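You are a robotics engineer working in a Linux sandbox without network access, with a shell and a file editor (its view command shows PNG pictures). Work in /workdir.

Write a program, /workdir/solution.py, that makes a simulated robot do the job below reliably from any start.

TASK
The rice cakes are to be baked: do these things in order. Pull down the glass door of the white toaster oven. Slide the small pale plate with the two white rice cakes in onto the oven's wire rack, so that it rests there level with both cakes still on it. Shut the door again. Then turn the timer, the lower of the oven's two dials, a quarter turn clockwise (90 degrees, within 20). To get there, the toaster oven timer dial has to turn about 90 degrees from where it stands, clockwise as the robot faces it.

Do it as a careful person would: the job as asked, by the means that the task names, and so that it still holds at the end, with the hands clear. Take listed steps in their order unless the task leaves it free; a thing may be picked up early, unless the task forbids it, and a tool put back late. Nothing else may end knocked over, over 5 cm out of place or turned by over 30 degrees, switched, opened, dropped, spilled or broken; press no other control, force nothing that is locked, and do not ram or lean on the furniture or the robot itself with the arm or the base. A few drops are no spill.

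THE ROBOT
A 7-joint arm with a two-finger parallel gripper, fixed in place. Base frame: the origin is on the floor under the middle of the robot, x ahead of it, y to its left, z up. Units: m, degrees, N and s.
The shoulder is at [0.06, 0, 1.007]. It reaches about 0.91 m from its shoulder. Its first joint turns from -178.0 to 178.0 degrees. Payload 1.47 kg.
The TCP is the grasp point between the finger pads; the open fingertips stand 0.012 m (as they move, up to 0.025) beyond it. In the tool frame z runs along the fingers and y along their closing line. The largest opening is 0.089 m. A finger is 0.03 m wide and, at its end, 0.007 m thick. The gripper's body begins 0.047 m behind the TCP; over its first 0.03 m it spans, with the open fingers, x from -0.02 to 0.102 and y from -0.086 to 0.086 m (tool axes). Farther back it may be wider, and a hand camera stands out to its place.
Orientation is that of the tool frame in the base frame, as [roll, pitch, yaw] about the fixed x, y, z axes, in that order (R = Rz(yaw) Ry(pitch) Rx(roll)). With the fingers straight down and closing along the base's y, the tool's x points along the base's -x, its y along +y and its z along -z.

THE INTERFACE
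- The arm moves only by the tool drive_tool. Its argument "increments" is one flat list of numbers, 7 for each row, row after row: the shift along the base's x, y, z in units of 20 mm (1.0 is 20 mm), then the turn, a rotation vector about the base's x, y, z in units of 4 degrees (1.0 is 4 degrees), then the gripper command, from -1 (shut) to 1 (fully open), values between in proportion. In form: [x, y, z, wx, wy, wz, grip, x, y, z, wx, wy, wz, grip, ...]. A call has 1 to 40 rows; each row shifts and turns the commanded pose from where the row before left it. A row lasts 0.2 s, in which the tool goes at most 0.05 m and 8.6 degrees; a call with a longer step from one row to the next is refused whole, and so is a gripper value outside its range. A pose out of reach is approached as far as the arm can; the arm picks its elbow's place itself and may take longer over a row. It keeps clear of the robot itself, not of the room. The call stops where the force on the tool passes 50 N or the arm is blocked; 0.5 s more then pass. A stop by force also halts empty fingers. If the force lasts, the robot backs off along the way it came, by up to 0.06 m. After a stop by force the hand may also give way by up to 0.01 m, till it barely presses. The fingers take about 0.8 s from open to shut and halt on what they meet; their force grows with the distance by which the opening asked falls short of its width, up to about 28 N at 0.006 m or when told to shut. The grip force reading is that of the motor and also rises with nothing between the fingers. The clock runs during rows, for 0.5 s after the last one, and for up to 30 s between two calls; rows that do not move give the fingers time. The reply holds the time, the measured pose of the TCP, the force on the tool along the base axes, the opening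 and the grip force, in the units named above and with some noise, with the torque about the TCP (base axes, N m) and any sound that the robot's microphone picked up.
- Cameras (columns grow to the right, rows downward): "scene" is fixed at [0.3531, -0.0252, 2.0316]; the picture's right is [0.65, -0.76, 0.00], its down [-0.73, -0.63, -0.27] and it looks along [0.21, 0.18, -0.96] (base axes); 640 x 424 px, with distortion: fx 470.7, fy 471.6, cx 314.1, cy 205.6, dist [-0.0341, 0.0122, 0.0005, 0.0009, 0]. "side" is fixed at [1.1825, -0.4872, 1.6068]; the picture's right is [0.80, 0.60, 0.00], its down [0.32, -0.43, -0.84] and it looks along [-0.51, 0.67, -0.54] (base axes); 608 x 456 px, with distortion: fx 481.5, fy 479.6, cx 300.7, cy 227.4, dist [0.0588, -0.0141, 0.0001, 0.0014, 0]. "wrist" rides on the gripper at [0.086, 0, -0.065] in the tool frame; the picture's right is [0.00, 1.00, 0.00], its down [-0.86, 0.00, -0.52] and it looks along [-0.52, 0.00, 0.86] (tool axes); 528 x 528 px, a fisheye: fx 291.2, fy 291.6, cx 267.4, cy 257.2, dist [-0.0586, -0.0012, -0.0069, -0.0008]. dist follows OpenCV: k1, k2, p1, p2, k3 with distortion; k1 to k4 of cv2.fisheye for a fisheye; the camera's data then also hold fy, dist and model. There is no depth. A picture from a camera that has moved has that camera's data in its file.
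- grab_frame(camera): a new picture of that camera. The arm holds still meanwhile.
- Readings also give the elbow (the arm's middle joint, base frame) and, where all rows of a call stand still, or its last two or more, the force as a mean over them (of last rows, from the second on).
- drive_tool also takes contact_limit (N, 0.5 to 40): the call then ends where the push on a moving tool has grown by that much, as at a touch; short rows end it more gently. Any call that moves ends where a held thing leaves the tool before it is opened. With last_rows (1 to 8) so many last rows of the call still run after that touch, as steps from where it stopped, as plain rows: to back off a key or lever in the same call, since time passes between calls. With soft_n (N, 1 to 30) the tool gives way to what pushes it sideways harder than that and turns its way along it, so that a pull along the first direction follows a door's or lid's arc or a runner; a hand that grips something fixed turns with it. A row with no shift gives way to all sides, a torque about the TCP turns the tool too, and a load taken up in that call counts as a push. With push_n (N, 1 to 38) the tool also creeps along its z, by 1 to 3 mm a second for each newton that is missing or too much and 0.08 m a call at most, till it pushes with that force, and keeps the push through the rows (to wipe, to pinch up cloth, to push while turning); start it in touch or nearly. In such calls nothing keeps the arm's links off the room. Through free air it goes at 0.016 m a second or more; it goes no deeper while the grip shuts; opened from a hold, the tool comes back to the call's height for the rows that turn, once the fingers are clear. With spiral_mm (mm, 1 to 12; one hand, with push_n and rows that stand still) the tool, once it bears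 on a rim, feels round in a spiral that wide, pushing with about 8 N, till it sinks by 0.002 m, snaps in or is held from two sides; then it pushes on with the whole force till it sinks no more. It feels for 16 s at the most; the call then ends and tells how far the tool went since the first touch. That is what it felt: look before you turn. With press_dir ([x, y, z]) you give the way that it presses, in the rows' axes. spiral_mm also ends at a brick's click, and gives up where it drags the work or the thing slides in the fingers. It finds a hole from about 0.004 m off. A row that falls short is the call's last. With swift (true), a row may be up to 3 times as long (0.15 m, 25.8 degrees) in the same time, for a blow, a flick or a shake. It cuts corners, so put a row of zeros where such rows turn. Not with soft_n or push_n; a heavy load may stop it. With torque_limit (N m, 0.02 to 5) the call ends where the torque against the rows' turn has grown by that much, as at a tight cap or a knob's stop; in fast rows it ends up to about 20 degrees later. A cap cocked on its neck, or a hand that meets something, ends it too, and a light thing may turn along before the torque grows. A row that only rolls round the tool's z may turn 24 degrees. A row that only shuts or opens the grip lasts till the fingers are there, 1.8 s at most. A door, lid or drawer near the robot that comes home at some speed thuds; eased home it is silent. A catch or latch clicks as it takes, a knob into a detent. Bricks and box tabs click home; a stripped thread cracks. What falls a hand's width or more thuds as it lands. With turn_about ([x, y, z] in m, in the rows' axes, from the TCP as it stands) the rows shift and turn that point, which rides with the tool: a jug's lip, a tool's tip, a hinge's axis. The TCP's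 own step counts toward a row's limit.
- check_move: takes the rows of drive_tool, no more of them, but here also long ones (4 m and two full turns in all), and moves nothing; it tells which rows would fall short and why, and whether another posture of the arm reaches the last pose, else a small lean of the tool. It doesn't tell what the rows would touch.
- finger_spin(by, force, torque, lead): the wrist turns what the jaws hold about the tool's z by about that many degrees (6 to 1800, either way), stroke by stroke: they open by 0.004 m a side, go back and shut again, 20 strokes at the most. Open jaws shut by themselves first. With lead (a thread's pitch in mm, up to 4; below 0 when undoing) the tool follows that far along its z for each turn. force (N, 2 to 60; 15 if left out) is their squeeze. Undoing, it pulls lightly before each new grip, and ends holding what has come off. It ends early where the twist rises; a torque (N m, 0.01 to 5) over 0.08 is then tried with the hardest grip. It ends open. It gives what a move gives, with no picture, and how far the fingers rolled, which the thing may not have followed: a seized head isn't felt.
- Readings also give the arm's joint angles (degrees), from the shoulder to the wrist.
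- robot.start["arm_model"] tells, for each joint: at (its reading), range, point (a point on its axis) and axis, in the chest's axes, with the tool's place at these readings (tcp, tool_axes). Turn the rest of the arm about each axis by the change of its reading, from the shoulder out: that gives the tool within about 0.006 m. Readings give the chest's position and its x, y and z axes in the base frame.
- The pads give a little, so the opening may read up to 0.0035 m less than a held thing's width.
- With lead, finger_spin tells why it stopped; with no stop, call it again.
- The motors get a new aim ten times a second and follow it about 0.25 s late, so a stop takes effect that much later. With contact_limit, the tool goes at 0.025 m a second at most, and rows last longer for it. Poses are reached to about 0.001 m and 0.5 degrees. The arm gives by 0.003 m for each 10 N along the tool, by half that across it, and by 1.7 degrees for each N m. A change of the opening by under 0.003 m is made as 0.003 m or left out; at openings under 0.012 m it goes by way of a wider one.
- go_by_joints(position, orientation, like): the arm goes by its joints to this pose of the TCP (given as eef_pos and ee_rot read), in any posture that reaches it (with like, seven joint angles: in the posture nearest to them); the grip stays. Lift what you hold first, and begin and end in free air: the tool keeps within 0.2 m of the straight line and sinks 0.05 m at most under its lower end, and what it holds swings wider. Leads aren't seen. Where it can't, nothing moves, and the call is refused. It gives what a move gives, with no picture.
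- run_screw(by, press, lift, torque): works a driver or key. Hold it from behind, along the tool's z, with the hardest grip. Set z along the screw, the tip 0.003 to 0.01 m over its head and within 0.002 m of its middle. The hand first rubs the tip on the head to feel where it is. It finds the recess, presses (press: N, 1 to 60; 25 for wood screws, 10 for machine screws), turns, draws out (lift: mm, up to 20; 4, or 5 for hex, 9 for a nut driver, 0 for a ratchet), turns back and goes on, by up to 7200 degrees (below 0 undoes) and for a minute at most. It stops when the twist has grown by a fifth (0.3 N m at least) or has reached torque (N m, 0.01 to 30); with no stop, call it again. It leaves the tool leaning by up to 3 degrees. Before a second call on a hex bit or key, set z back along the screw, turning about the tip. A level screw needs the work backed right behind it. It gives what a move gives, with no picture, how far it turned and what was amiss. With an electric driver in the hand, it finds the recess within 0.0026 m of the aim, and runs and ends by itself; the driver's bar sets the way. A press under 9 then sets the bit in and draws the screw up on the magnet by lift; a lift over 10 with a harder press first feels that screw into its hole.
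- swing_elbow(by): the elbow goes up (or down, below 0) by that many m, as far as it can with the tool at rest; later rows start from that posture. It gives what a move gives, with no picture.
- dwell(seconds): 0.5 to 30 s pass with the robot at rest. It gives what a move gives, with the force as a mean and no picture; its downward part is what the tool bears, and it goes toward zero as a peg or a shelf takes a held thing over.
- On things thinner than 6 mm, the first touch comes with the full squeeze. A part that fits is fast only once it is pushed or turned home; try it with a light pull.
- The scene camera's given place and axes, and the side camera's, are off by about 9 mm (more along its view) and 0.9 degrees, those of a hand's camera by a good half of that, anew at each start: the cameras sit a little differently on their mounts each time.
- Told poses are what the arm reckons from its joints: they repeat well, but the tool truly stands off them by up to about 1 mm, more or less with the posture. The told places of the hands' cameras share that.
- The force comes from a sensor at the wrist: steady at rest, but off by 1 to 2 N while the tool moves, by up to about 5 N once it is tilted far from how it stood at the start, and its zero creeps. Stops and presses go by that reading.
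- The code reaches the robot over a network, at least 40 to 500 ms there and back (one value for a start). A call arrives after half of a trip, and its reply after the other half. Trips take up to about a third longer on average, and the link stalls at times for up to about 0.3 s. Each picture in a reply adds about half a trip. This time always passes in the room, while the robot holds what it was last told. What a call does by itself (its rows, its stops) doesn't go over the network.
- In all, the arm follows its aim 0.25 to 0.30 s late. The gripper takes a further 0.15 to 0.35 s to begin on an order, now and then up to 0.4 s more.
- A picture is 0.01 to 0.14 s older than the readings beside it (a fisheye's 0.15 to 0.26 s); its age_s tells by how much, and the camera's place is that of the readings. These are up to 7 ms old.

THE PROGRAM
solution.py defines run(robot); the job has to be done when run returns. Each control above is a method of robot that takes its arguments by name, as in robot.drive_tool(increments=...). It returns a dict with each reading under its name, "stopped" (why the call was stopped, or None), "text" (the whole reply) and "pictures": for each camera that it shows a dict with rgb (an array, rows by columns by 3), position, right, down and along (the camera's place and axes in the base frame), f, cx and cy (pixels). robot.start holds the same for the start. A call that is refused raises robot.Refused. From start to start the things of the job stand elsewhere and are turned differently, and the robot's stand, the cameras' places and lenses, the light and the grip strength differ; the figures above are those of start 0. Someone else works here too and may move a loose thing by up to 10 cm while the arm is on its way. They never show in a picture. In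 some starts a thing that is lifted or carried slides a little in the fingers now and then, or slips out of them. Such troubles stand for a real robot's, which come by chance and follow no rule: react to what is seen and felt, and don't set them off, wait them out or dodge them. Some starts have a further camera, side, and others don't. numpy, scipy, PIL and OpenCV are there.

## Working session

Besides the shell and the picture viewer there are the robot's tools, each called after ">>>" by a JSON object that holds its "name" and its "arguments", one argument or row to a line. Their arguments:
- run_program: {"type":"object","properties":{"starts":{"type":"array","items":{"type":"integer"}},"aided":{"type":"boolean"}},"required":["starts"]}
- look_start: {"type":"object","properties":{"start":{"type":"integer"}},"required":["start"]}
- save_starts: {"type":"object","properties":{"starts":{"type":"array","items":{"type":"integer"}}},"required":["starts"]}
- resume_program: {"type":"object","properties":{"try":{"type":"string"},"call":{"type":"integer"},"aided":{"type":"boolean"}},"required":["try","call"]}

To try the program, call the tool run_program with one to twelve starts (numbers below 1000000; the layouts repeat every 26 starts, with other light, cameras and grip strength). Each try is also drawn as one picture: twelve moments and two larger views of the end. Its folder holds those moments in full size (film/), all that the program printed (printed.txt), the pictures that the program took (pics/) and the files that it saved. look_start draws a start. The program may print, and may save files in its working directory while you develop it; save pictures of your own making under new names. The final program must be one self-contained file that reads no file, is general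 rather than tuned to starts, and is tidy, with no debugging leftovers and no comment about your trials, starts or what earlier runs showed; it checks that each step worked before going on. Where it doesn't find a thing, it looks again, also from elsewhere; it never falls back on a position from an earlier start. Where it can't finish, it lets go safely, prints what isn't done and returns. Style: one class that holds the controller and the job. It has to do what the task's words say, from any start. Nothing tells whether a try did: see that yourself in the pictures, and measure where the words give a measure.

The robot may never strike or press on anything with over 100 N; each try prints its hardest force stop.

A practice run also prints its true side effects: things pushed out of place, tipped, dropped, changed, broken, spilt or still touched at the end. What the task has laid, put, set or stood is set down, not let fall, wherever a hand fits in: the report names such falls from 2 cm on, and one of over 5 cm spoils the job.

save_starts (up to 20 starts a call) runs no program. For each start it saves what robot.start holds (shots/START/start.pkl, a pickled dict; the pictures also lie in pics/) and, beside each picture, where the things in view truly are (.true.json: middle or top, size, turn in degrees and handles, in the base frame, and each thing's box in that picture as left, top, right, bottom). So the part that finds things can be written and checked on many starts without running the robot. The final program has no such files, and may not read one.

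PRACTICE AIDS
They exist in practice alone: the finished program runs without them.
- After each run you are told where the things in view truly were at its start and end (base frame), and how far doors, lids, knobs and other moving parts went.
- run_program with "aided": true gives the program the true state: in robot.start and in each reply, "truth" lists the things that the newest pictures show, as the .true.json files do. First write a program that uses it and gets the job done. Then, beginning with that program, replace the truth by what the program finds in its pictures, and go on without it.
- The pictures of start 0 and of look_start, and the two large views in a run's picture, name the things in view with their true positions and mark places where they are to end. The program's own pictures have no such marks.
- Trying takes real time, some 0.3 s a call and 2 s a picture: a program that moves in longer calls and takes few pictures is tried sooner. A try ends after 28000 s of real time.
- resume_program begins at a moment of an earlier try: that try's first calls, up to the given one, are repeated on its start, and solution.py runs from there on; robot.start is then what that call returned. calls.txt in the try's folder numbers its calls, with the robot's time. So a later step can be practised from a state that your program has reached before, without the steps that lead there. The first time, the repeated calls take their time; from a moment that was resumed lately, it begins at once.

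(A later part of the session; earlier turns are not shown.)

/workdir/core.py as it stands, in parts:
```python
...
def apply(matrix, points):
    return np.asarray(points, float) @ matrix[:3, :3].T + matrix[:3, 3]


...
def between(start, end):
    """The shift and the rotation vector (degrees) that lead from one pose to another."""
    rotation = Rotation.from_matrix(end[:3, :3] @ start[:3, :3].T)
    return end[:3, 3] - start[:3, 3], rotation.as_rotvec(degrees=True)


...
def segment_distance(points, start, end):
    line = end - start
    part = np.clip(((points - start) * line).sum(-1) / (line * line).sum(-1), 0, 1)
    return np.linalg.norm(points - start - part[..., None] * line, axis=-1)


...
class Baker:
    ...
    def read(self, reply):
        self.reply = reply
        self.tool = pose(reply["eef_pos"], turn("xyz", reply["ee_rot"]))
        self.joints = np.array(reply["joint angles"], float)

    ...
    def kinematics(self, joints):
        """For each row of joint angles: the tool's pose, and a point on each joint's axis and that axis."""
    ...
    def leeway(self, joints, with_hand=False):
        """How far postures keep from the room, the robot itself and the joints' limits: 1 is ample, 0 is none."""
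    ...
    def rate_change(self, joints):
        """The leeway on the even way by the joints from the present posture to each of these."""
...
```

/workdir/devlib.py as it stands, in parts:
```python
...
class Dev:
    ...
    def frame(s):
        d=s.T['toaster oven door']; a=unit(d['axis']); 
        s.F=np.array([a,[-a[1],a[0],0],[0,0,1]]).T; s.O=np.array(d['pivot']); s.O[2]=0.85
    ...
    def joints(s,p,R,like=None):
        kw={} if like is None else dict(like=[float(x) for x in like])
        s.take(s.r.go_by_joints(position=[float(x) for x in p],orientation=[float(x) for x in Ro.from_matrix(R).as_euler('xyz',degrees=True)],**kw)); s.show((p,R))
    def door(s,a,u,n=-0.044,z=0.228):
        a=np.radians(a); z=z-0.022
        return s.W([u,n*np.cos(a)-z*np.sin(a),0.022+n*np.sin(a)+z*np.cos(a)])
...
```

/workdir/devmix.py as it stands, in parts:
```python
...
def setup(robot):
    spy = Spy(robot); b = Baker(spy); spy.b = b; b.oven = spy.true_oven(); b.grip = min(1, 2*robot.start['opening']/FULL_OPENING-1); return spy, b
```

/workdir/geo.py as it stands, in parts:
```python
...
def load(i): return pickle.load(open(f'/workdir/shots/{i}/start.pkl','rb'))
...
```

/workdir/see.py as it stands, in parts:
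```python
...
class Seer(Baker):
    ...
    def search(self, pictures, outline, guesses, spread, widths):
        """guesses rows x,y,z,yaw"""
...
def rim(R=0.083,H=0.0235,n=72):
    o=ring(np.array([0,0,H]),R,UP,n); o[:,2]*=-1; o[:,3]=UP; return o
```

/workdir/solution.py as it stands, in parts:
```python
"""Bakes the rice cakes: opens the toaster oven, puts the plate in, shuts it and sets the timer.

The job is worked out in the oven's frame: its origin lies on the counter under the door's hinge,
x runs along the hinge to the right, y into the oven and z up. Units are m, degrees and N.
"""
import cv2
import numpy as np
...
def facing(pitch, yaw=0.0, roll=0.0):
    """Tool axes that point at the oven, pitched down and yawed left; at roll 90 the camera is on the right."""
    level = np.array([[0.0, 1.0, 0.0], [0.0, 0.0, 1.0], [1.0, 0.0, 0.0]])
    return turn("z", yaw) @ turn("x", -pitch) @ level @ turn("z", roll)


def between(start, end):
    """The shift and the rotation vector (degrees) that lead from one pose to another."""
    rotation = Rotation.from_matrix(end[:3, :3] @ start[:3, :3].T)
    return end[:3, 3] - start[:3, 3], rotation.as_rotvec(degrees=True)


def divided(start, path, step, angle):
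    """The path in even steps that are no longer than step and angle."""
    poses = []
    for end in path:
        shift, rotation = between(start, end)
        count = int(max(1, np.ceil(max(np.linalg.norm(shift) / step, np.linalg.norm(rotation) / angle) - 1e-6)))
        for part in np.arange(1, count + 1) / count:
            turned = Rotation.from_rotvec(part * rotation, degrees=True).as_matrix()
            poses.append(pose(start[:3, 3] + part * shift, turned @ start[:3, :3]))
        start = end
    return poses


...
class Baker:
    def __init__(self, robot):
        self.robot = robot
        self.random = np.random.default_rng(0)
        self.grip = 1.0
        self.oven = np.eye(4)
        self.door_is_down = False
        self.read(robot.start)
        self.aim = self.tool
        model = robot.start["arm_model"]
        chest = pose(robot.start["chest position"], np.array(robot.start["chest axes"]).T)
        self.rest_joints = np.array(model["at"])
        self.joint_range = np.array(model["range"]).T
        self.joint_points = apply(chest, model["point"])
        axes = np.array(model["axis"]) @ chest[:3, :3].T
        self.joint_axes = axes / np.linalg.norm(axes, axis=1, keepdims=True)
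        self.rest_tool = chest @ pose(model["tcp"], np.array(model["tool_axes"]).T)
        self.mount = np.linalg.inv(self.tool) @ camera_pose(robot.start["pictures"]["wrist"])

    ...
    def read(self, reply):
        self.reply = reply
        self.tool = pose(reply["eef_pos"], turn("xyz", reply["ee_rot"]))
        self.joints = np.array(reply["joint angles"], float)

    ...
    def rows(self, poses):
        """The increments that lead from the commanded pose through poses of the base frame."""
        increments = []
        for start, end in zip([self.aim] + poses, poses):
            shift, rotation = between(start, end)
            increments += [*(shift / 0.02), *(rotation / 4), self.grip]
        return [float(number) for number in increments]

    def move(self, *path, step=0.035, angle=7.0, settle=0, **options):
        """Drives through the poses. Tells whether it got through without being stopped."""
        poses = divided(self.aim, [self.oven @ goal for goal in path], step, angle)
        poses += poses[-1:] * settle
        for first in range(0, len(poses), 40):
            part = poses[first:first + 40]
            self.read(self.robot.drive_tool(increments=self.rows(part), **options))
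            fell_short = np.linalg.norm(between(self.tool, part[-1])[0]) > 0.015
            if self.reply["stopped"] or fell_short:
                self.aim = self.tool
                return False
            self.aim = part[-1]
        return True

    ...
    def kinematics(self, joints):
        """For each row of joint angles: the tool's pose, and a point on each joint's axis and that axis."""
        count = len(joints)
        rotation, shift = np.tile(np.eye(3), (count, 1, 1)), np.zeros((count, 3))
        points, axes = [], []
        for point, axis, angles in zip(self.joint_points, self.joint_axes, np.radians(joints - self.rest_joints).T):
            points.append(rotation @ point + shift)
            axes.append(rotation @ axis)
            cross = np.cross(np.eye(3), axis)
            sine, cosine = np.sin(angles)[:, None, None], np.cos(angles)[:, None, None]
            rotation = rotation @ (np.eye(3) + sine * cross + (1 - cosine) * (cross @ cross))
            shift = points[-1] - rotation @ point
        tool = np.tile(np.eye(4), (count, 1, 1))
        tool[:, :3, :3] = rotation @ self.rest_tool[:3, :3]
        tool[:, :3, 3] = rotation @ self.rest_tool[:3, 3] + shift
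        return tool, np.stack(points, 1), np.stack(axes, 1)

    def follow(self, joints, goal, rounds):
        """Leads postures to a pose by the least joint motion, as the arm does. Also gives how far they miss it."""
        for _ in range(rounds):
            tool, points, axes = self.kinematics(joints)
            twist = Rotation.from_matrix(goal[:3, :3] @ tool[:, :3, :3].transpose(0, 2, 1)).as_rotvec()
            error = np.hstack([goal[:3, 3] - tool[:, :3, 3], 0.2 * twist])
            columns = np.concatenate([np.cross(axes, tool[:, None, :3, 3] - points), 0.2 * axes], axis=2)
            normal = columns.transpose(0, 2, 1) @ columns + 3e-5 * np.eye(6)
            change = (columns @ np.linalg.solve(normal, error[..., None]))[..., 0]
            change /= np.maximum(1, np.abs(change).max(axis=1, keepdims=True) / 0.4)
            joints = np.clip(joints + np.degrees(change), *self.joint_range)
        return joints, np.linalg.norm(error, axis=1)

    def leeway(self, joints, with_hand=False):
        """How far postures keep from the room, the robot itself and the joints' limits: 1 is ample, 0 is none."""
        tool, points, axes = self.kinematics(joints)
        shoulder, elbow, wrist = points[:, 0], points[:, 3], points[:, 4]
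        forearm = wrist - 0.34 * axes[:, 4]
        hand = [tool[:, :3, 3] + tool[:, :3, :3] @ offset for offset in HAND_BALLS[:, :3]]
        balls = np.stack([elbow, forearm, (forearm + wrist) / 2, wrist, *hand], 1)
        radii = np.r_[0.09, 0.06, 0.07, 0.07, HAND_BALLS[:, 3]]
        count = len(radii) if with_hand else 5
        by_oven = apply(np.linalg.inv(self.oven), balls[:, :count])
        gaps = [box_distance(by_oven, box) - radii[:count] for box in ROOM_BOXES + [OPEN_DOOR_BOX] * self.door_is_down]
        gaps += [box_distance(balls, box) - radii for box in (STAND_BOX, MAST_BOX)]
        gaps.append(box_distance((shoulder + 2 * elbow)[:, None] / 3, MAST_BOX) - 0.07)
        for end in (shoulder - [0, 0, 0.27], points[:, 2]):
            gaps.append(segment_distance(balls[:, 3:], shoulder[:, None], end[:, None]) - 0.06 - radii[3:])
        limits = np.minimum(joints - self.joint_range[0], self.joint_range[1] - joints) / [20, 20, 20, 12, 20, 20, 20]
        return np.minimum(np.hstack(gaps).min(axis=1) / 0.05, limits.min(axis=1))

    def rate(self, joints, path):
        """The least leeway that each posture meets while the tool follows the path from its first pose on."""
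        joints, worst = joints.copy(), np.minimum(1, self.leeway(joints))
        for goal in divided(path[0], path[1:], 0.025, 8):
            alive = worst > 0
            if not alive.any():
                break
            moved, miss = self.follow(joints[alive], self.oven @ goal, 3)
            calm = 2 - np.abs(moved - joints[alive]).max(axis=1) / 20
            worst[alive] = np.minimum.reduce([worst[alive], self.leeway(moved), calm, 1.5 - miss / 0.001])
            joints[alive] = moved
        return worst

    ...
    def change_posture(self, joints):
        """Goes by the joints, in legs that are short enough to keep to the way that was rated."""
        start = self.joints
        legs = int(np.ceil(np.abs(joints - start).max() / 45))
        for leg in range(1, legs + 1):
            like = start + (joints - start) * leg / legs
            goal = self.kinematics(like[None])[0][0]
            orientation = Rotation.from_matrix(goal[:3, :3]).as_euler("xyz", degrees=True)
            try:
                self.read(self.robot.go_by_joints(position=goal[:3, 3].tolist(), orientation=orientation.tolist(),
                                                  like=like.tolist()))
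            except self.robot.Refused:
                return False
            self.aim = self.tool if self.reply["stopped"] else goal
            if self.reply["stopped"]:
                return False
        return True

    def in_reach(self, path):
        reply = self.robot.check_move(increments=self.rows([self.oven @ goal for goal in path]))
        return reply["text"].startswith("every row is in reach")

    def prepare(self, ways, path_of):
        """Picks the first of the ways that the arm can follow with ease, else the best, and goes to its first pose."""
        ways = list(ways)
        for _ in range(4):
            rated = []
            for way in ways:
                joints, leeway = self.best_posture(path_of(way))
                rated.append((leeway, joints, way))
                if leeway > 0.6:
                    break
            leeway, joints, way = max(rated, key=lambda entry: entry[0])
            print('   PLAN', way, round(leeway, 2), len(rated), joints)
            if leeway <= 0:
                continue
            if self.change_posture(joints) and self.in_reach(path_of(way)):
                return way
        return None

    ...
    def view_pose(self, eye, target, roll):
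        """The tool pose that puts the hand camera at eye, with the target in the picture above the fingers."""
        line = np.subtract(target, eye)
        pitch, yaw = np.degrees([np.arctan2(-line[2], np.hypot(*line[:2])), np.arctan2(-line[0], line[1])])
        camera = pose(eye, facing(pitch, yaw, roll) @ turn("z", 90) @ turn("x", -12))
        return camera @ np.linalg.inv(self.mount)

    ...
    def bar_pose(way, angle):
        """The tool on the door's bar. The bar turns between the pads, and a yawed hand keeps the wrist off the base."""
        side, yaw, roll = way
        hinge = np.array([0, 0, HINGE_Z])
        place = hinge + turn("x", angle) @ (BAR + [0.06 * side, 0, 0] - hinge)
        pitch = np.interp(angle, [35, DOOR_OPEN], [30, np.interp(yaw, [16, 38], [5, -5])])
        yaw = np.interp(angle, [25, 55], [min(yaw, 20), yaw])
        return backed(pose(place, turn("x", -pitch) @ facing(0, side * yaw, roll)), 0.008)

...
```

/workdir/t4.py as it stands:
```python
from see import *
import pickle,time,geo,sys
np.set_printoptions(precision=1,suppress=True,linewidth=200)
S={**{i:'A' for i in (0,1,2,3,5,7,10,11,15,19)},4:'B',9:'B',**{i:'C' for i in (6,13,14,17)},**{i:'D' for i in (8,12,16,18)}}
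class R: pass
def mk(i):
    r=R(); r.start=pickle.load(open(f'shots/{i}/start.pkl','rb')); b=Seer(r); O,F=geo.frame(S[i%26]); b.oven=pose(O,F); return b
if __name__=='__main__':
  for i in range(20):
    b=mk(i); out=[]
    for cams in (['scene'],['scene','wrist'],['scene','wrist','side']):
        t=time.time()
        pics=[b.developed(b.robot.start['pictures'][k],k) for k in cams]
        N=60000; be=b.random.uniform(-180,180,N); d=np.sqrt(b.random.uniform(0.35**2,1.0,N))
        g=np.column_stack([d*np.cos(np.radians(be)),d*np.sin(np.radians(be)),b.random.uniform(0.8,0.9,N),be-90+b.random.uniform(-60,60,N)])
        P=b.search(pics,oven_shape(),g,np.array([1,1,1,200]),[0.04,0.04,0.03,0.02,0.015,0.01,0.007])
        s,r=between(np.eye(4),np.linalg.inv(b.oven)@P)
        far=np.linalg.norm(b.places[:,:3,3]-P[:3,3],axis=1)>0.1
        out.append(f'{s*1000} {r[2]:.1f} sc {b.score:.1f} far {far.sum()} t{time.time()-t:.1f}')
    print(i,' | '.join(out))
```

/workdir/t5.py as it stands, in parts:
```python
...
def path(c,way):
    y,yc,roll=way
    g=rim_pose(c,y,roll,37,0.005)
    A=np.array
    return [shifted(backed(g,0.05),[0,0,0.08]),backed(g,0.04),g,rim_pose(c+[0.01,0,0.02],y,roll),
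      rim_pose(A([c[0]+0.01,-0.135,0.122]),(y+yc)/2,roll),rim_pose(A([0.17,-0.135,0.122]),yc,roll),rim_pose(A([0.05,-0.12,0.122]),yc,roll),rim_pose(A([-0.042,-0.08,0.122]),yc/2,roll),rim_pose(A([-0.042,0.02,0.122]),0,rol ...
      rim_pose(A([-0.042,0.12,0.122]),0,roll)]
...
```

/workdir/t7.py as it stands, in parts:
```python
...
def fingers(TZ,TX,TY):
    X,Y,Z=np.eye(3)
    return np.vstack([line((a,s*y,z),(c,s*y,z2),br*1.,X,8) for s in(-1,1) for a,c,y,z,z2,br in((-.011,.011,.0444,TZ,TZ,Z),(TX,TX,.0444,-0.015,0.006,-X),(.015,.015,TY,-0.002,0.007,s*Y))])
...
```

>>> {"name": "resume_program", "arguments": {
  "try": "010_start0",
  "call": 109,
  "aided": true
}}

```text
start 0: the program ran to its end; ended at 180 s after 15 calls; force stops 0; side effects: none; picture: runs/012_start0/film.png
truly, at the start (base frame, m): toaster oven door middle [0.564, 0.336, 0.988], turned to -0.0 degrees (shut 0.0, open 88.0); small plate middle [0.951, 0.156, 0.862], turned -157.0 degrees; toaster oven timer dial middle [0.703, 0.178, 0.94], turned to 0.0 degrees (shut 0.0, open 270.0); bottle cap middle [0.403, 0.545, 1.045], turned -45.0 degrees; empty tea bottle middle [0.403, 0.545, 0.95], turned -45.0 degrees
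truly, at the end (base frame, m): toaster oven door middle [0.564, 0.336, 0.988], turned to -0.0 degrees (shut 0.0, open 88.0); small plate middle [0.645, 0.42, 0.975], turned -156.0 degrees; toaster oven timer dial middle [0.703, 0.178, 0.94], turned to 0.0 degrees (shut 0.0, open 270.0); toaster oven temperature dial middle [0.703, 0.178, 1.035], turned to 0.0 degrees (shut 0.0, open 270.0); hard rice cake middle [0.626, 0.412, 0.975], turned -156.0 degrees; hard rice cake middle [0.668, 0.43, 0.975], turned -156.0 degrees; bottle cap middle [0.403, 0.545, 1.045], turned -45.0 degrees; empty tea bottle middle [0.403, 0.545, 0.95], turned -45.0 degrees
truly, parts that move: toaster oven door turns from 0 (shut) to 88 (open) degrees: -0 at the start, -0 to 88 on the way, -0 at the end; toaster oven timer dial turns from 0 (shut) to 270 (open) degrees: 0 at the start, 0 to 0 on the way, 0 at the end; toaster oven temperature dial turns from 0 (shut) to 270 (open) degrees: 0 at the start, 0 to 0 on the way, 0 at the end; seasoning drawer slides from 0 (shut) to 328 (open) mm: 0 at the start, 0 to 0 on the way, 0 at the end; kitchen timer minute key slides from 0 (shut) to 2 (open) mm: -0 at the start, -0 to -0 on the way, -0 at the end; rice cooker stop button slides from 0 (shut) to 2 (open) mm: -0 at the start, -0 to -0 on the way, -0 at the end; kitchen timer seconds key slides from 0 (shut) to 2 (open) mm: -0 at the start, -0 to -0 on the way, -0 at the end; lunch box drawer slides from 0 (shut) to 328 (open) mm: 0 at the start, 0 to 0 on the way, 0 at the end
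[105.1 -48.9 -87.4 115.3  40.9 -38.8  40.5]
 [106. -52. -91. 116.  28. -39.  34.] -> [105.9 -51.9 -91.2 116.2  27.5 -38.9  34.6] 163.9 None [-0.4  0.  -0.1]
 [107. -53. -95. 118.  15. -39.  29.] -> [107.2 -53.1 -94.6 117.7  16.4 -39.2  27.8] 165.0 None [0.2 0.1 0.2]
 [108.6 -55.  -99.  119.    2.6 -39.6  23.4] -> [108.5 -56.3 -97.8 119.    3.9 -40.   20.8] 166.0 None [-0.4 -0.2  0. ]
 [105.1 -48.9 -87.4 115.3  40.9 -38.8  40.5] -> [105.  -49.  -87.3 115.3  41.  -38.7  40.4] 167.6 None [-0.1  0.3 -0.1]
 [108.6 -55.  -99.  119.    2.6 -20.   23.4] -> [108.6 -55.3 -98.3 118.9   5.  -19.9  20.8] 169.1 None [-0.6  0.3  0.1]
 [105.1 -48.9 -87.4 115.3  40.9 -38.8  40.5] -> [105.  -48.4 -87.8 115.4  40.4 -38.2  41.4] 170.6 None [-0.4  0.1  0. ]
 [108.6 -55.  -99.  119.    2.6 -39.6  70. ] -> [108.3 -56.9 -97.4 118.9   3.9 -39.7  67. ] 172.3 None [-0.5  0.1  0.4]
 [105.1 -48.9 -87.4 115.3  40.9 -38.8  40.5] -> [105.1 -48.7 -87.7 115.4  40.3 -38.7  41.3] 173.8 None [-0.1 -0.1  0.2]
z0.34 None REFUSED it found no way there; nothing moved
z0.3 None -> [24.6 36.   1.1 42.5  5.9 82.5 70.7] 177.5 None [-0.1  0.1 -0.1]
z0.285 None -> [24.7 33.2  1.  49.7  6.1 78.1 70.2] 178.4 None [-0.1 -0.2 -0.5]
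z0.275 None -> [24.6 32.   1.  52.7  6.2 76.2 69.9] 179.3 None [-0.3 -2.   5.3]
z0.27 None -> [24.6 31.3  1.  54.   6.3 75.5 69.8] 180.2 None [-0.6 -5.2  8.9]
```

```bash
cd /workdir && cat > t9.py <<'E'
from t4 import *
import re,glob
b=mk(0)
def sv(J):
    tool,points,axes=b.kinematics(np.array(J,float))
    c=np.concatenate([np.cross(axes, tool[:, None, :3, 3] - points), 0.2 * axes], axis=2)
    return np.linalg.svd(c,compute_uv=False)[:,-1]
F=[[108.6,-54.9,-98.7,119.,2.6,-39.6,23.4],[112.2,-59.6,-110.3,122.5,-35.2,-40.,7.2],[115.9,-64.3,-122.,126.,-73.1,-40.4,-8.9],[95.0, -102.0, -97.0, 138.0, -5.0, 21.0, -96.0],[58.0, -57.0, -59.0, 168.0, -47.0, -10.0, -6.0],[-50.0, 98.0, 156.0, 167.0, 93.0, -72.0, -36.0],[-13.0, 101.0, 131.0, 152.0, -115.0, 113.0, -19.0],[17.0, -81.0, 17.0, 163.0, -121.0, -33.0, 136.0],[-88.0, -30.0, 14.0, 160.0, -54.0, -40.0, 45.0]]
print(sv(F)*1000)
G=[np.array(re.search(r'q=\[(.*?)\]',l).group(1).split(','),float) for f in glob.glob('runs/0*/printed.txt') for l in open(f) if 'go_by' in l and 'q=[' in l]
print(len(G),np.percentile(sv(G)*1000,[0,2,5,10,25,50,75]))
E
python t9.py; grep -A7 "PLAN" runs/007_start0/printed.txt | grep -E "PLAN|go_by" | sed -E 's/F=.*q=/q=/' | cut -c1-130 | sed -n 18,50p
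```

```text
[80.9 61.7 39.7 99.  47.9 71.6 87.2 57.2 38.5]
264 [ 6.1 13.8 19.6 33.1 51.  68.1 83.6]
25 open_door:go_by t=28.2 L=[ 221.8 -191.   289.8] q=[96, -47, -63, 110, 112, -35, -83] 
26 open_door:go_by t=29.8 L=[  18.1 -152.9  342. ] q=[95, -36, -52, 105, 152, -38, -90] 
   PLAN 0 1.0 1 [119.2 -66.4 -96.6 165.4 -11.9 -60.2 -63.1]
44 run:go_by t=63.4 L=[ 115.3 -164.4  173.2] q=[105, -56, -64, 139, 76, -44, -62] 
45 run:go_by t=65.2 L=[  95.6 -137.   139.6] q=[112, -58, -81, 152, 30, -51, -58] 
46 run:go_by t=66.8 L=[ -39.2 -139.6  151. ] q=[119, -69, -95, 165, -10, -60, -66] 
   PLAN 0 0.66 1 [  95.3 -102.5  -96.8  138.1   -5.1   20.8  -96.1]
50 run:go_by t=70.5 L=[  12.3 -102.1  116. ] q=[107, -85, -96, 152, -9, -20, -80] 
51 run:go_by t=72.7 L=[  63.5 -134.5  121.7] q=[100, -70, -98, 134, 57, 36, -140] 
   PLAN 0 0.61 1 [ 131.6  -91.4 -107.1  165.   156.4   98.2   92. ]
55 run:go_by t=75.7 L=[ -25.4 -128.2  164.7] q=[105, -74, -99, 139, 73, 45, -101] 
56 run:go_by t=77.2 L=[ -74.2 -131.1  208. ] q=[111, -76, -101, 144, 90, 57, -62] 
57 run:go_by t=78.8 L=[ -92.8 -131.7  233.3] q=[116, -80, -103, 150, 107, 67, -24] 
58 run:go_by t=80.4 L=[ -97.6 -127.   226.9] q=[121, -84, -104, 154, 123, 78, 15] 
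59 run:go_by t=82.1 L=[-106.1 -123.5  186.9] q=[126, -89, -106, 160, 140, 87, 53] 
60 run:go_by t=83.6 L=[-127.8 -133.4  121.9] q=[131, -94, -108, 165, 155, 97, 90] 
   PLAN 0 -0.2 5 [  81.    40.7  -49.5  144.1 -175.   102.7 -149.1]
   PLAN 0 -0.2 5 [  81.    40.7  -49.5  144.1 -175.   102.7 -149.1]
   PLAN 0 -0.2 5 [  81.1   40.7  -49.5  144.1 -175.   102.7 -149. ]
   PLAN 0 -0.2 5 [  81.1   40.7  -49.5  144.1 -175.   102.7 -149.1]
   PLAN (0, 90) 0.78 1 [111.  -83.6 -64.  142.5 -95.3  56.9 128.9]
65 run:go_by t=92.0 L=[-147.4 -204.4  318.1] q=[128, -92, -100, 161, 113, 90, 96] 
66 run:go_by t=93.6 L=[-228.2 -339.8  370.2] q=[125, -88, -93, 158, 73, 86, 102] 
67 run:go_by t=95.2 L=[-301.4 -405.9  275. ] q=[121, -84, -86, 153, 33, 79, 106] 
68 run:go_by t=96.8 L=[-289.8 -346.6  142.8] q=[117, -81, -78, 150, -7, 69, 111] 
69 run:go_by t=98.5 L=[-180.7 -216.9  101.9] q=[113, -81, -72, 147, -50, 60, 120] 
70 run:go_by t=100.1 L=[ -39.8 -119.7  200.7] q=[109, -79, -64, 142, -93, 53, 129] 
```

```bash
cd /workdir && cat > body.py <<'E'
import pickle
def run(robot):
    spy,b=setup(robot); out=[]; I=np.linalg.inv(b.oven)
    for k in range(450):
        size=(45,30,18)[k%3]
        d=b.random.uniform(-1,1,(300,7))*[.5,.5,.6,.5,1,.7,1]; J=b.joints+size*d/np.abs(d).max(1,keepdims=True)
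        T=b.kinematics(J)[0]; L=apply(I,T[:,:3,3])
        ok=(b.leeway(J,True)>0.8)&(b.rate_change(J)>0.9)&((L[:,1]<-0.36)&(L[:,2]>0.2)|(k<3))
        if not ok.any(): ok=(b.leeway(J,True)>0.5)&(L[:,1]<=np.percentile(L[:,1],20))
        if not ok.any(): continue
        like=J[ok][0]; goal=T[ok][0]; q0=b.joints.copy(); t0=b.reply['time']
        try: b.read(robot.go_by_joints(position=goal[:3,3].tolist(),orientation=Rotation.from_matrix(goal[:3,:3]).as_euler('xyz',degrees=True).tolist(),like=like.tolist()))
        except robot.Refused: out.append((size,q0,like,None,0,None)); continue
        out.append((size,q0,like,b.joints.copy(),b.reply['time']-t0,b.tool))
        if b.reply['stopped']: print(b.reply['stopped']); break
    pickle.dump(out,open('legs.pkl','wb'))
    for s in (45,30,18):
        e=np.array([999 if o[3] is None else np.abs(o[3]-o[2]).max() for o in out if o[0]==s]); print(s,len(e),np.sort(e)[-8:],np.median(e))
E
cat core.py devmix.py body.py > solution.py
```

```text
(no output)
```

>>> {"name": "run_program", "arguments": {
  "starts": [0],
  "aided": true
}}

```text
start 0: the program ran to its end; ended at 783 s after 450 calls; force stops 0; side effects: none; picture: runs/013_start0/film.png
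truly, at the start (base frame, m): toaster oven door middle [0.564, 0.336, 0.988], turned to -0.0 degrees (shut 0.0, open 88.0); small plate middle [0.951, 0.156, 0.862], turned -157.0 degrees; toaster oven timer dial middle [0.703, 0.178, 0.94], turned to 0.0 degrees (shut 0.0, open 270.0); bottle cap middle [0.403, 0.545, 1.045], turned -45.0 degrees; empty tea bottle middle [0.403, 0.545, 0.95], turned -45.0 degrees
truly, at the end (base frame, m): toaster oven door middle [0.564, 0.336, 0.988], turned to -0.0 degrees (shut 0.0, open 88.0); small plate middle [0.951, 0.156, 0.862], turned -157.0 degrees; toaster oven timer dial middle [0.703, 0.178, 0.94], turned to 0.0 degrees (shut 0.0, open 270.0)
truly, parts that move: toaster oven door turns from 0 (shut) to 88 (open) degrees: -0 at the start, -0 to -0 on the way, -0 at the end; toaster oven timer dial turns from 0 (shut) to 270 (open) degrees: 0 at the start, 0 to 0 on the way, 0 at the end; toaster oven temperature dial turns from 0 (shut) to 270 (open) degrees: 0 at the start, 0 to 0 on the way, 0 at the end
45 150 [999. 999. 999. 999. 999. 999. 999. 999.] 3.0069461018595582
30 150 [ 19.3  20.   23.   23.1  38.6  95.2 999.  999. ] 2.471331637497361
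18 150 [ 11.6  14.4  16.1  17.3  17.9  17.9  18.9 999. ] 2.6187637443210328
```

```bash
cd /workdir && cat > t9.py <<'E'
from t4 import *
b=mk(0); out=pickle.load(open('runs/013_start0/legs.pkl','rb'))
E=[]
for s,q0,like,q,dt,tool in out:
    b.joints=q0; b.tool=b.kinematics(q0[None])[0][0]
    P=b.kinematics(q0+np.linspace(0,1,20)[:,None]*(like-q0))[0][:,:3,3]
    sink=min(P[0,2],P[-1,2])-P[:,2].min(); stray=segment_distance(P,P[0],P[-1]).max()
    e=999 if q is None else np.abs(q-like).max()
    if e>22: print(s,q0.round().astype(int),like.round().astype(int),None if q is None else q.round().astype(int),'sink %.3f stray %.3f lee %.2f'%(sink,stray,b.leeway(like[None],True)[0]))
    else: E.append((sink,stray,np.linalg.norm(b.kinematics(q[None])[0][0,:3,3]-tool[:3,3])))
print(np.percentile(E,[50,90,100],axis=0)*1000)
E
python t9.py
```

```text
45 [  47  -42  -21   31    6  146 -135] [  18  -53  -51   24   46  101 -148] None sink 0.000 stray 0.042 lee 1.36
45 [ 54 -70 -49  64  77 131 -96] [  26  -68  -81   96  122  105 -123] None sink 0.000 stray 0.052 lee 2.38
30 [ -14   33 -138   29  124  121   37] [ -18   13 -112   25   94  100   27] [ -29   17 -124   24  117  105   29] sink 0.000 stray 0.011 lee 2.33
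45 [-24 -13 -17  54  78  26  32] [-60  10  21  24  89 -14 -13] [-41   9 -14  25 105 -10 -13] sink 0.000 stray 0.029 lee 2.27
30 [ -84   46  -50   40  -62  107 -129] [ -77   58  -38   41  -84  123 -159] None sink 0.000 stray 0.005 lee 0.82
30 [-44  -1 -33  54 -73  -2 -12] [-65   2  -9  50 -78 -31  18] [-44   2 -32  50 -77 -31  18] sink 0.000 stray 0.011 lee 3.10
30 [ -56   92 -102   91  -16   18  -14] [ -72   69 -125   89  -46   26  -31] [ -58   45 -108   86  -84   49  -18] sink 0.000 stray 0.043 lee 2.46
45 [  -7   56 -102  151 -138   48    9] [ -43   61  -80  135 -105   93    2] None sink 0.000 stray 0.030 lee 2.86
45 [  40   46 -116  123 -104   -5  -60] [  41   77 -142  103  -77    7 -105] [  43  -25  -42  111 -155   94 -144] sink 0.000 stray 0.073 lee 1.63
30 [  43  -20 -108  140  -79  152  -85] [  48   -5  -99  153  -92  160 -115] None sink 0.000 stray 0.009 lee 0.88
45 [  27   -3  -56  108  -70  134 -105] [  28   -1  -76  127 -115  157  -89] None sink 0.000 stray 0.021 lee 1.06
45 [  34  -11  -49   30   68   95 -117] [ 66 -22 -14  55  45 140 -78] None sink 0.000 stray 0.063 lee 0.84
45 [-46   2   0  25 -30 116  -8] [-72  29  36  41 -75  81 -53] None sink 0.000 stray 0.019 lee 3.68
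45 [   6   26  -30   23 -142  126   80] [ -24   71  -19   45 -151   95  117] None sink 0.000 stray 0.151 lee 1.18
45 [  68    8  -55   56 -104  122  -15] [  84   36  -71   29 -114  127  -60] [  79   29  -39   33 -143  134  -64] sink 0.000 stray 0.030 lee 1.55
45 [  87   23  -38   15 -131  149 -105] [  88   34  -45   32 -151  124 -150] None sink 0.000 stray 0.023 lee 1.21
30 [ 34 -69 -16  56 -45 111 -28] [ 57 -93   4  65 -15 122 -36] [ 13 -50 -91  58  57 145 -94] sink 0.000 stray 0.032 lee 1.14
18 [ 13 -50 -91  58  57 145 -94] [  18  -60 -109   67   67  133 -112] None sink 0.000 stray 0.006 lee 2.26
45 [ -15  -57  -62   80  125  106 -124] [ -6 -69 -64  98 109  75 -79] [-16 -42 -79 101 133  98 -68] sink 0.000 stray 0.025 lee 1.87
45 [ -9 -38 -55 124 163  62 -91] [  24  -67  -25  115  118   83 -108] [ -8 -54 -23 118 139 105 -94] sink 0.000 stray 0.125 lee 2.47
45 [ -59   20  -83   24 -100   30 -116] [ -78   55 -128   25  -75   43 -113] [ -74   50 -103   26 -102   49 -113] sink 0.000 stray 0.011 lee 2.31
[[  0.   12.5   0.5]
 [  0.   45.7   1. ]
 [ 30.4 106.7   1.9]]
```

```bash
cd /workdir && cat > t9.py <<'E'
from t4 import *
np.set_printoptions(precision=2)
b=mk(0); out=pickle.load(open('runs/013_start0/legs.pkl','rb'))
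def sv(J):
    tool,points,axes=b.kinematics(np.array(J,float))
    c=np.concatenate([np.cross(axes, tool[:, None, :3, 3] - points), 0.2 * axes], axis=2)
    return np.linalg.svd(c,compute_uv=False)[:,-1]
A=[]
for s,q0,like,q,dt,tool in out:
    T,p,ax=b.kinematics(np.array([q0,like])); sh,ro=between(T[0],T[1])
    e=999 if q is None else np.abs(q-like).max()
    A.append((s,e,np.linalg.norm(sh),np.linalg.norm(ro),dt,*T[1,:3,3]))
    if e>30: print(s,int(e),'from',T[0,:3,3],'to',T[1,:3,3],'z',T[1,:3,2],'elbow',p[1,3],'d %.2f r %.0f'%(np.linalg.norm(sh),np.linalg.norm(ro)),'sv',sv([q0,like]),dt)
A=np.array(A); print(np.percentile(A[A[:,1]<30],[0,10,50,90,100],axis=0))
E
python t9.py
```

```text
45 999 from [ 0.06 -0.1   1.45] to [-0.16 -0.19  1.63] z [0.86 0.29 0.43] elbow [-0.13 -0.1   1.21] d 0.29 r 76 sv [0.01 0.  ] 0
45 999 from [-0.06 -0.25  1.47] to [-0.07 -0.49  1.44] z [-0.33  0.21  0.92] elbow [-0.16 -0.16  1.12] d 0.24 r 78 sv [0.07 0.1 ] 0
45 34 from [ 0.3  -0.23  1.8 ] to [ 0.21 -0.36  1.79] z [ 0.22 -0.56  0.8 ] elbow [ 0.13 -0.08  1.29] d 0.16 r 52 sv [0.05 0.01] 1.7999999999999972
30 999 from [-0.28 -0.44  1.36] to [-0.15 -0.51  1.29] z [-0.64  0.66  0.38] elbow [ 0.09 -0.27  1.13] d 0.16 r 39 sv [0.03 0.03] 0
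30 38 from [-0.26 -0.66  1.13] to [-0.37 -0.33  1.51] z [-0.7   0.36  0.62] elbow [ 0.1  -0.26  1.14] d 0.51 r 51 sv [0.08 0.07] 2.2999999999999545
45 999 from [-0.19 -0.43  1.1 ] to [-0.25 -0.36  1.2 ] z [-0.4  -0.06  0.91] elbow [ 0.22 -0.22  1.14] d 0.14 r 50 sv [0.08 0.1 ] 0
45 102 from [ 0.34 -0.49  1.14] to [ 0.44 -0.25  1.54] z [-0.01 -0.66  0.75] elbow [0.29 0.16 1.11] d 0.47 r 65 sv [0.02 0.04] 3.3000000000000114
30 999 from [-0.06 -0.28  1.12] to [ 0.05 -0.25  1.2 ] z [-0.57  0.05  0.82] elbow [ 0.08 -0.06  1.3 ] d 0.14 r 26 sv [0.05 0.02] 0
45 999 from [ 0.18 -0.32  1.23] to [ 0.11 -0.3   1.33] z [-0.71  0.22  0.67] elbow [ 0.09 -0.04  1.3 ] d 0.12 r 64 sv [0.08 0.02] 0
45 999 from [0.27 0.09 1.69] to [0.04 0.16 1.44] z [-0.45  0.27 -0.85] elbow [ 0.05 -0.06  1.3 ] d 0.35 r 87 sv [0.   0.05] 0
45 999 from [ 0.19 -0.32  1.5 ] to [ 0.28 -0.63  1.38] z [-0.36 -0.83 -0.43] elbow [ 0.14 -0.16  1.24] d 0.34 r 73 sv [0.   0.03] 0
45 999 from [ 0.2  -0.07  1.65] to [ 0.7  -0.46  1.19] z [ 0.15 -0.33  0.93] elbow [ 0.32 -0.14  1.06] d 0.78 r 88 sv [0.   0.04] 0
45 31 from [ 0.34 -0.12  1.58] to [0.18 0.18 1.61] z [-0.4  -0.89  0.22] elbow [0.13 0.18 1.23] d 0.34 r 15 sv [0.03 0.01] 1.8999999999999773
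45 999 from [0.12 0.04 1.54] to [0.12 0.27 1.64] z [-0.37 -0.81  0.45] elbow [0.1  0.19 1.23] d 0.25 r 63 sv [0.01 0.01] 0
30 95 from [ 0.01 -0.37  1.44] to [-0.06 -0.26  1.37] z [ 0.72  0.69 -0.06] elbow [-0.1  -0.25  1.04] d 0.15 r 67 sv [0.05 0.06] 2.8999999999999773
18 999 from [-0.06 -0.26  1.37] to [-0.09 -0.39  1.29] z [0.74 0.52 0.43] elbow [-0.17 -0.13  1.14] d 0.15 r 33 sv [0.06 0.07] 0
45 31 from [ 0.17 -0.51  1.43] to [ 0.06 -0.04  1.64] z [-0.34  0.58  0.74] elbow [-0.16 -0.12  1.17] d 0.53 r 82 sv [0.09 0.11] 2.599999999999909
[[18.    0.13  0.02  4.27  1.2  -0.61 -0.85  1.05]
 [18.    0.63  0.08 19.51  1.3  -0.34 -0.59  1.21]
 [30.    2.5   0.19 37.58  1.7   0.1  -0.34  1.52]
 [45.    9.97  0.4  69.9   2.4   0.42 -0.06  1.76]
 [45.   27.49  0.73 96.3   2.8   0.76  0.29  1.9 ]]
```

```bash
cd /workdir && cat > final.py <<'E'
"""Bakes the rice cakes: opens the toaster oven, puts the plate in, shuts it and sets the timer.

The job is worked out in the oven's frame: its origin lies on the counter under the door's hinge,
x runs along the hinge to the right, y into the oven and z up. Units are m, degrees and N.
Things are found by laying their outlines over the pictures.
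"""
import cv2
import numpy as np
from scipy import ndimage
from scipy.optimize import least_squares
from scipy.spatial.transform import Rotation

X, Y, Z = np.eye(3)
ATTEMPTS = 3

# The oven and the room around it.
HINGE = np.array([0.0, 0.0, 0.022])
DOOR_OPEN = 88.0
BAR = np.array([-0.042, -0.044, 0.228])
RACK = np.array([-0.042, 0.12, 0.112])  # where the plate is to stand
TIMER = np.array([0.1715, -0.0186, 0.09])  # the middle of the dial's face
OVEN_BOX = ((-0.215, -0.03, 0.0), (0.21, 0.32, 0.26))
OPEN_DOOR_BOX = ((-0.215, -0.235, -0.02), (0.13, 0.0, 0.04))
ROOM_BOXES = [((-0.215, -0.05, 0.0), (0.21, 0.32, 0.26)),  # the oven with its bar
              ((-3.0, -0.055, -1.0), (3.0, 1.0, 0.0)),  # the counter
              ((-3.0, -0.02, 0.0), (-0.215, 1.0, 0.35)),  # what stands on it, left and right
              ((0.62, -0.02, 0.0), (3.0, 1.0, 0.3)),
              ((-3.0, 0.1, 0.55), (3.0, 1.0, 2.0))]  # the wall's shelves
CLUTTER_BOX = ((-3.0, -0.07, 0.0), (3.0, 1.0, 0.04))

# The plate, from the middle of its foot.
NEAR_RIM = np.array([0.0, -0.083, 0.0225])
WALL_SLOPE = 34.0

# The robot: balls that cover the hand (tool frame), and its stand (base frame).
FULL_OPENING = 0.089
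FINGER_LENGTH = 0.0245
HAND_BALLS = np.array([[0, 0, -0.25, 0.05], [0, 0, -0.19, 0.045], [0, 0, -0.12, 0.045], [0.09, 0, -0.08, 0.025],
                       [0, 0.045, -0.03, 0.05], [0, -0.045, -0.03, 0.05]])
STAND_BOX = ((-0.14, -0.13, 0.0), (0.165, 0.22, 0.74))
MAST_BOX = ((-0.12, 0.15, 0.0), (-0.07, 0.2, 2.0))
MOUNT_SPREAD = np.array([0.005, 0.005, 0.01, 0.5, 0.5, 0.5])

# Where the hand camera looks from, what it looks at, and its rolls in order of preference.
OVEN_VIEWS = [((0.0, -0.29, 0.35), (0.0, 0.0, 0.14), (0, 45, -45, 90, -90)),
              ((-0.14, -0.25, 0.3), (0.0, 0.0, 0.14), (-90, 90, -45, 45, 0)),
              ((0.22, -0.25, 0.28), (0.0, 0.0, 0.14), (90, -90, 45, -45, 0)),
              ((0.15, -0.2, 0.2), TIMER, (0, -45, 45))]
PLATE_VIEWS = [((0.4, -0.1, 0.3), (0.42, 0.12, 0.0), (90, 45, 0, -45, -90)),
               ((0.33, -0.08, 0.4), (0.36, 0.2, 0.0), (0, 45, -45, 90, -90)),
               ((0.48, -0.15, 0.38), (0.6, 0.12, 0.0), (0, 45, -45, 90, -90))]


def turn(axis, degrees):
    return Rotation.from_euler(axis, degrees, degrees=True).as_matrix()


def pose(position, rotation=np.eye(3)):
    matrix = np.eye(4)
    matrix[:3, :3], matrix[:3, 3] = rotation, position
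    return matrix


def nudge(change):
    """The pose for a shift and a rotation vector (degrees), or one for each row of them."""
    matrix = np.tile(np.eye(4), change.shape[:-1] + (1, 1))
    matrix[..., :3, :3] = Rotation.from_rotvec(change[..., 3:], degrees=True).as_matrix()
    matrix[..., :3, 3] = change[..., :3]
    return matrix


def apply(matrix, points):
    return np.asarray(points, float) @ matrix[:3, :3].T + matrix[:3, 3]


def shifted(matrix, by):
    return pose(matrix[:3, 3] + by, matrix[:3, :3])


def backed(matrix, distance):
    return shifted(matrix, -distance * matrix[:3, 2])


def upright(foot, yaw):
    return pose(foot, turn("z", yaw))


def tilt(matrix):
    return np.degrees(np.arccos(min(1.0, matrix[2, 2])))


def facing(pitch, yaw=0.0, roll=0.0):
    """Tool axes that point at the oven, pitched down and yawed left; at roll 90 the camera is on the right."""
    return turn("z", yaw) @ turn("x", -pitch) @ np.column_stack([Z, X, Y]) @ turn("z", roll)


def between(start, end):
    """The shift and the rotation vector (degrees) that lead from one pose to another."""
    rotation = Rotation.from_matrix(end[:3, :3] @ start[:3, :3].T)
    return end[:3, 3] - start[:3, 3], rotation.as_rotvec(degrees=True)


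def divided(start, path, step, angle):
    """The path in even steps that are no longer than step and angle."""
    poses = []
    for end in path:
        shift, rotation = between(start, end)
        count = int(max(1, np.ceil(max(np.linalg.norm(shift) / step, np.linalg.norm(rotation) / angle) - 1e-6)))
        for part in np.arange(1, count + 1) / count:
            turned = Rotation.from_rotvec(part * rotation, degrees=True).as_matrix()
            poses.append(pose(start[:3, 3] + part * shift, turned @ start[:3, :3]))
        start = end
    return poses


def box_distance(points, box):
    beyond = np.maximum(np.array(box[0]) - points, points - np.array(box[1]))
    return np.linalg.norm(np.maximum(beyond, 0), axis=-1) + np.minimum(beyond.max(axis=-1), 0)


def segment_distance(points, start, end):
    span = end - start
    part = np.clip(((points - start) * span).sum(-1) / (span * span).sum(-1), 0, 1)
    return np.linalg.norm(points - start - part[..., None] * span, axis=-1)


def camera_pose(picture):
    axes = np.column_stack([picture[axis] for axis in ("right", "down", "along")])
    return pose(picture["position"], Rotation.from_matrix(axes).as_matrix())


def strongest_rise(image, pixels, normals, reach):
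    """How far from each pixel, along its normal, the image brightens most, and by how much."""
    steps = np.arange(-reach, reach + 0.01, 0.25)
    places = pixels[:, None] + steps[:, None] * normals[:, None]
    dark, light = (ndimage.map_coordinates(image, (places + side * normals[:, None]).T[::-1], order=1).T
                   for side in (-1, 1))
    rise = (light - dark) / (light + dark + 30)
    offsets = steps[rise.argmax(axis=1)]
    return offsets, rise.max(axis=1) * (np.abs(offsets) < reach)


def line(start, end, bright, face, count):
    """Part of an outline. Each row: a point, the edge's direction, its bright side and the side it is seen from."""
    along = np.subtract(end, start)
    return np.stack(np.broadcast_arrays(np.linspace(start, end, count), along / np.linalg.norm(along), bright, face), 1)


def ring(centre, radius, axis, count, face=None):
    """The outline of a dark knob, or of a bright disc that is seen from the side named by face."""
    angles = np.arange(count)[:, None] * 2 * np.pi / count
    outward = np.cos(angles) * X + np.sin(angles) * np.cross(axis, X)
    sides = (outward, outward) if face is None else (-outward, face)
    return np.stack(np.broadcast_arrays(centre + radius * outward, np.cross(axis, outward), *sides), 1)


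OVEN_BODY = np.vstack([line((-0.19, 0, 0.255), (0.108, 0, 0.255), Y, Z, 8),
                       line((-0.21, 0.04, 0.255), (-0.21, 0.28, 0.255), X, Z, 5),
                       line((0.208, 0.04, 0.255), (0.208, 0.28, 0.255), -X, Z, 5),
                       line((-0.18, 0.31, 0.255), (0.178, 0.31, 0.255), -Y, Z, 6),
                       line((0.128, 0, 0.05), (0.128, 0, 0.23), X, -Y, 5),
                       line((-0.21, 0, 0.05), (-0.21, 0, 0.23), -X, -Y, 4),
                       line((-0.18, 0, 0.02), (0.098, 0, 0.02), -Z, -Y, 4)])
OVEN_FRONT = np.vstack([line((-0.2, 0.0139, 0.2416), (0.117, 0.0139, 0.2416), Z, Z, 40),
                        line((0.1337, -0.0009, 0.035), (0.1337, -0.0009, 0.24), X, -X, 30),
                        line((0.133, -0.0028, 0.035), (0.133, -0.0028, 0.24), X, X, 30),
                        line((-0.2039, -0.0062, 0.035), (-0.2039, -0.0062, 0.24), -X, X, 20),
                        line((0.14, -0.0028, 0.0158), (0.2, -0.0028, 0.0158), Z, Z, 10),
                        ring((0.1715, -0.0067, 0.0904), 0.0148, Y, 24),
                        ring((0.1715, -0.0067, 0.1851), 0.0148, Y, 24)])
OPEN_FINGERS = np.vstack([edge for side in (-1, 1) for edge in (
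    line((-0.011, side * 0.0444, 0.0101), (0.011, side * 0.0444, 0.0101), Z, X, 8),
    line((-0.0144, side * 0.0444, -0.015), (-0.0144, side * 0.0444, 0.006), -X, X, 8),
    line((0.015, side * 0.0517, -0.002), (0.015, side * 0.0517, 0.007), side * Y, X, 8))])
PLATE_RIM = ring((0, 0, 0.0222), 0.0848, Z, 72, face=Z)
TIMER_MARK = np.vstack([line((side * 0.0013, -0.0134, 0.005), (side * 0.0013, -0.0134, 0.013), -side * X, -Y, 9)
                        for side in (-1, 1)])


class Baker:
    """The arm's controller and the job. A step that fails raises RuntimeError."""

    def __init__(self, robot):
        self.robot = robot
        self.random = np.random.default_rng(0)
        self.read(robot.start)
        self.aim = self.tool
        self.grip = 1.0
        model = robot.start["arm_model"]
        chest = pose(robot.start["chest position"], np.array(robot.start["chest axes"]).T)
        self.rest_joints = np.array(model["at"])
        self.rest_tool = chest @ pose(model["tcp"], np.array(model["tool_axes"]).T)
        self.joint_range = np.array(model["range"]).T
        self.joint_points = apply(chest, model["point"])
        axes = np.array(model["axis"]) @ chest[:3, :3].T
        self.joint_axes = axes / np.linalg.norm(axes, axis=1, keepdims=True)
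        self.mount = np.linalg.inv(self.tool) @ camera_pose(robot.start["pictures"]["wrist"])
        self.mount_error = np.eye(4)
        self.oven = np.eye(4)
        self.door = 0.0
        self.hold = None  # the tool's pose in the frame of the plate that it holds
        self.timer_goal = None

    # ---- The job ----

    def run(self):
        steps = [("find the oven", self.find_oven),
                 ("open the door", lambda: self.swing_door(DOOR_OPEN)),
                 ("put the plate on the rack", self.load_plate),
                 ("shut the door", lambda: self.swing_door(0.0)),
                 ("turn the timer", self.set_timer)]
        for index, (name, step) in enumerate(steps):
            if not any(self.attempt(name, step) for _ in range(ATTEMPTS)):
                print("Not done: %s." % ", ".join(name for name, _ in steps[index:]))
                return
        print("The rice cakes are in the oven, the door is shut and the timer is set.")

    def attempt(self, name, step):
        try:
            step()
        except (RuntimeError, self.robot.Refused) as trouble:
            print("Could not %s: %s." % (name, trouble))
            return False
        return True

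    # ---- Moving ----

    def read(self, reply):
        self.reply = reply
        self.tool = pose(reply["eef_pos"], turn("xyz", reply["ee_rot"]))
        self.joints = np.array(reply["joint angles"], float)

    @property
    def here(self):
        return np.linalg.inv(self.oven) @ self.tool

    def rows(self, poses):
        """The increments that lead from the commanded pose through poses of the base frame."""
        increments = []
        for start, end in zip([self.aim] + poses, poses):
            shift, rotation = between(start, end)
            increments += [*(shift / 0.02), *(rotation / 4), self.grip]
        return [float(number) for number in increments]

    def move(self, *path, step=0.03, angle=7.0, settle=0, **options):
        """Drives through the poses. Tells whether it got through without being stopped."""
        poses = divided(self.aim, [self.oven @ goal for goal in path], step, angle)
        poses += poses[-1:] * settle
        for first in range(0, len(poses), 40):
            part = poses[first:first + 40]
            self.read(self.robot.drive_tool(increments=self.rows(part), **options))
            if self.reply["stopped"] or np.linalg.norm(between(self.tool, part[-1])[0]) > 0.015:
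                self.aim = self.tool
                return False
            self.aim = part[-1]
        return True

    def travel(self, *path, **options):
        if not self.move(*path, **options):
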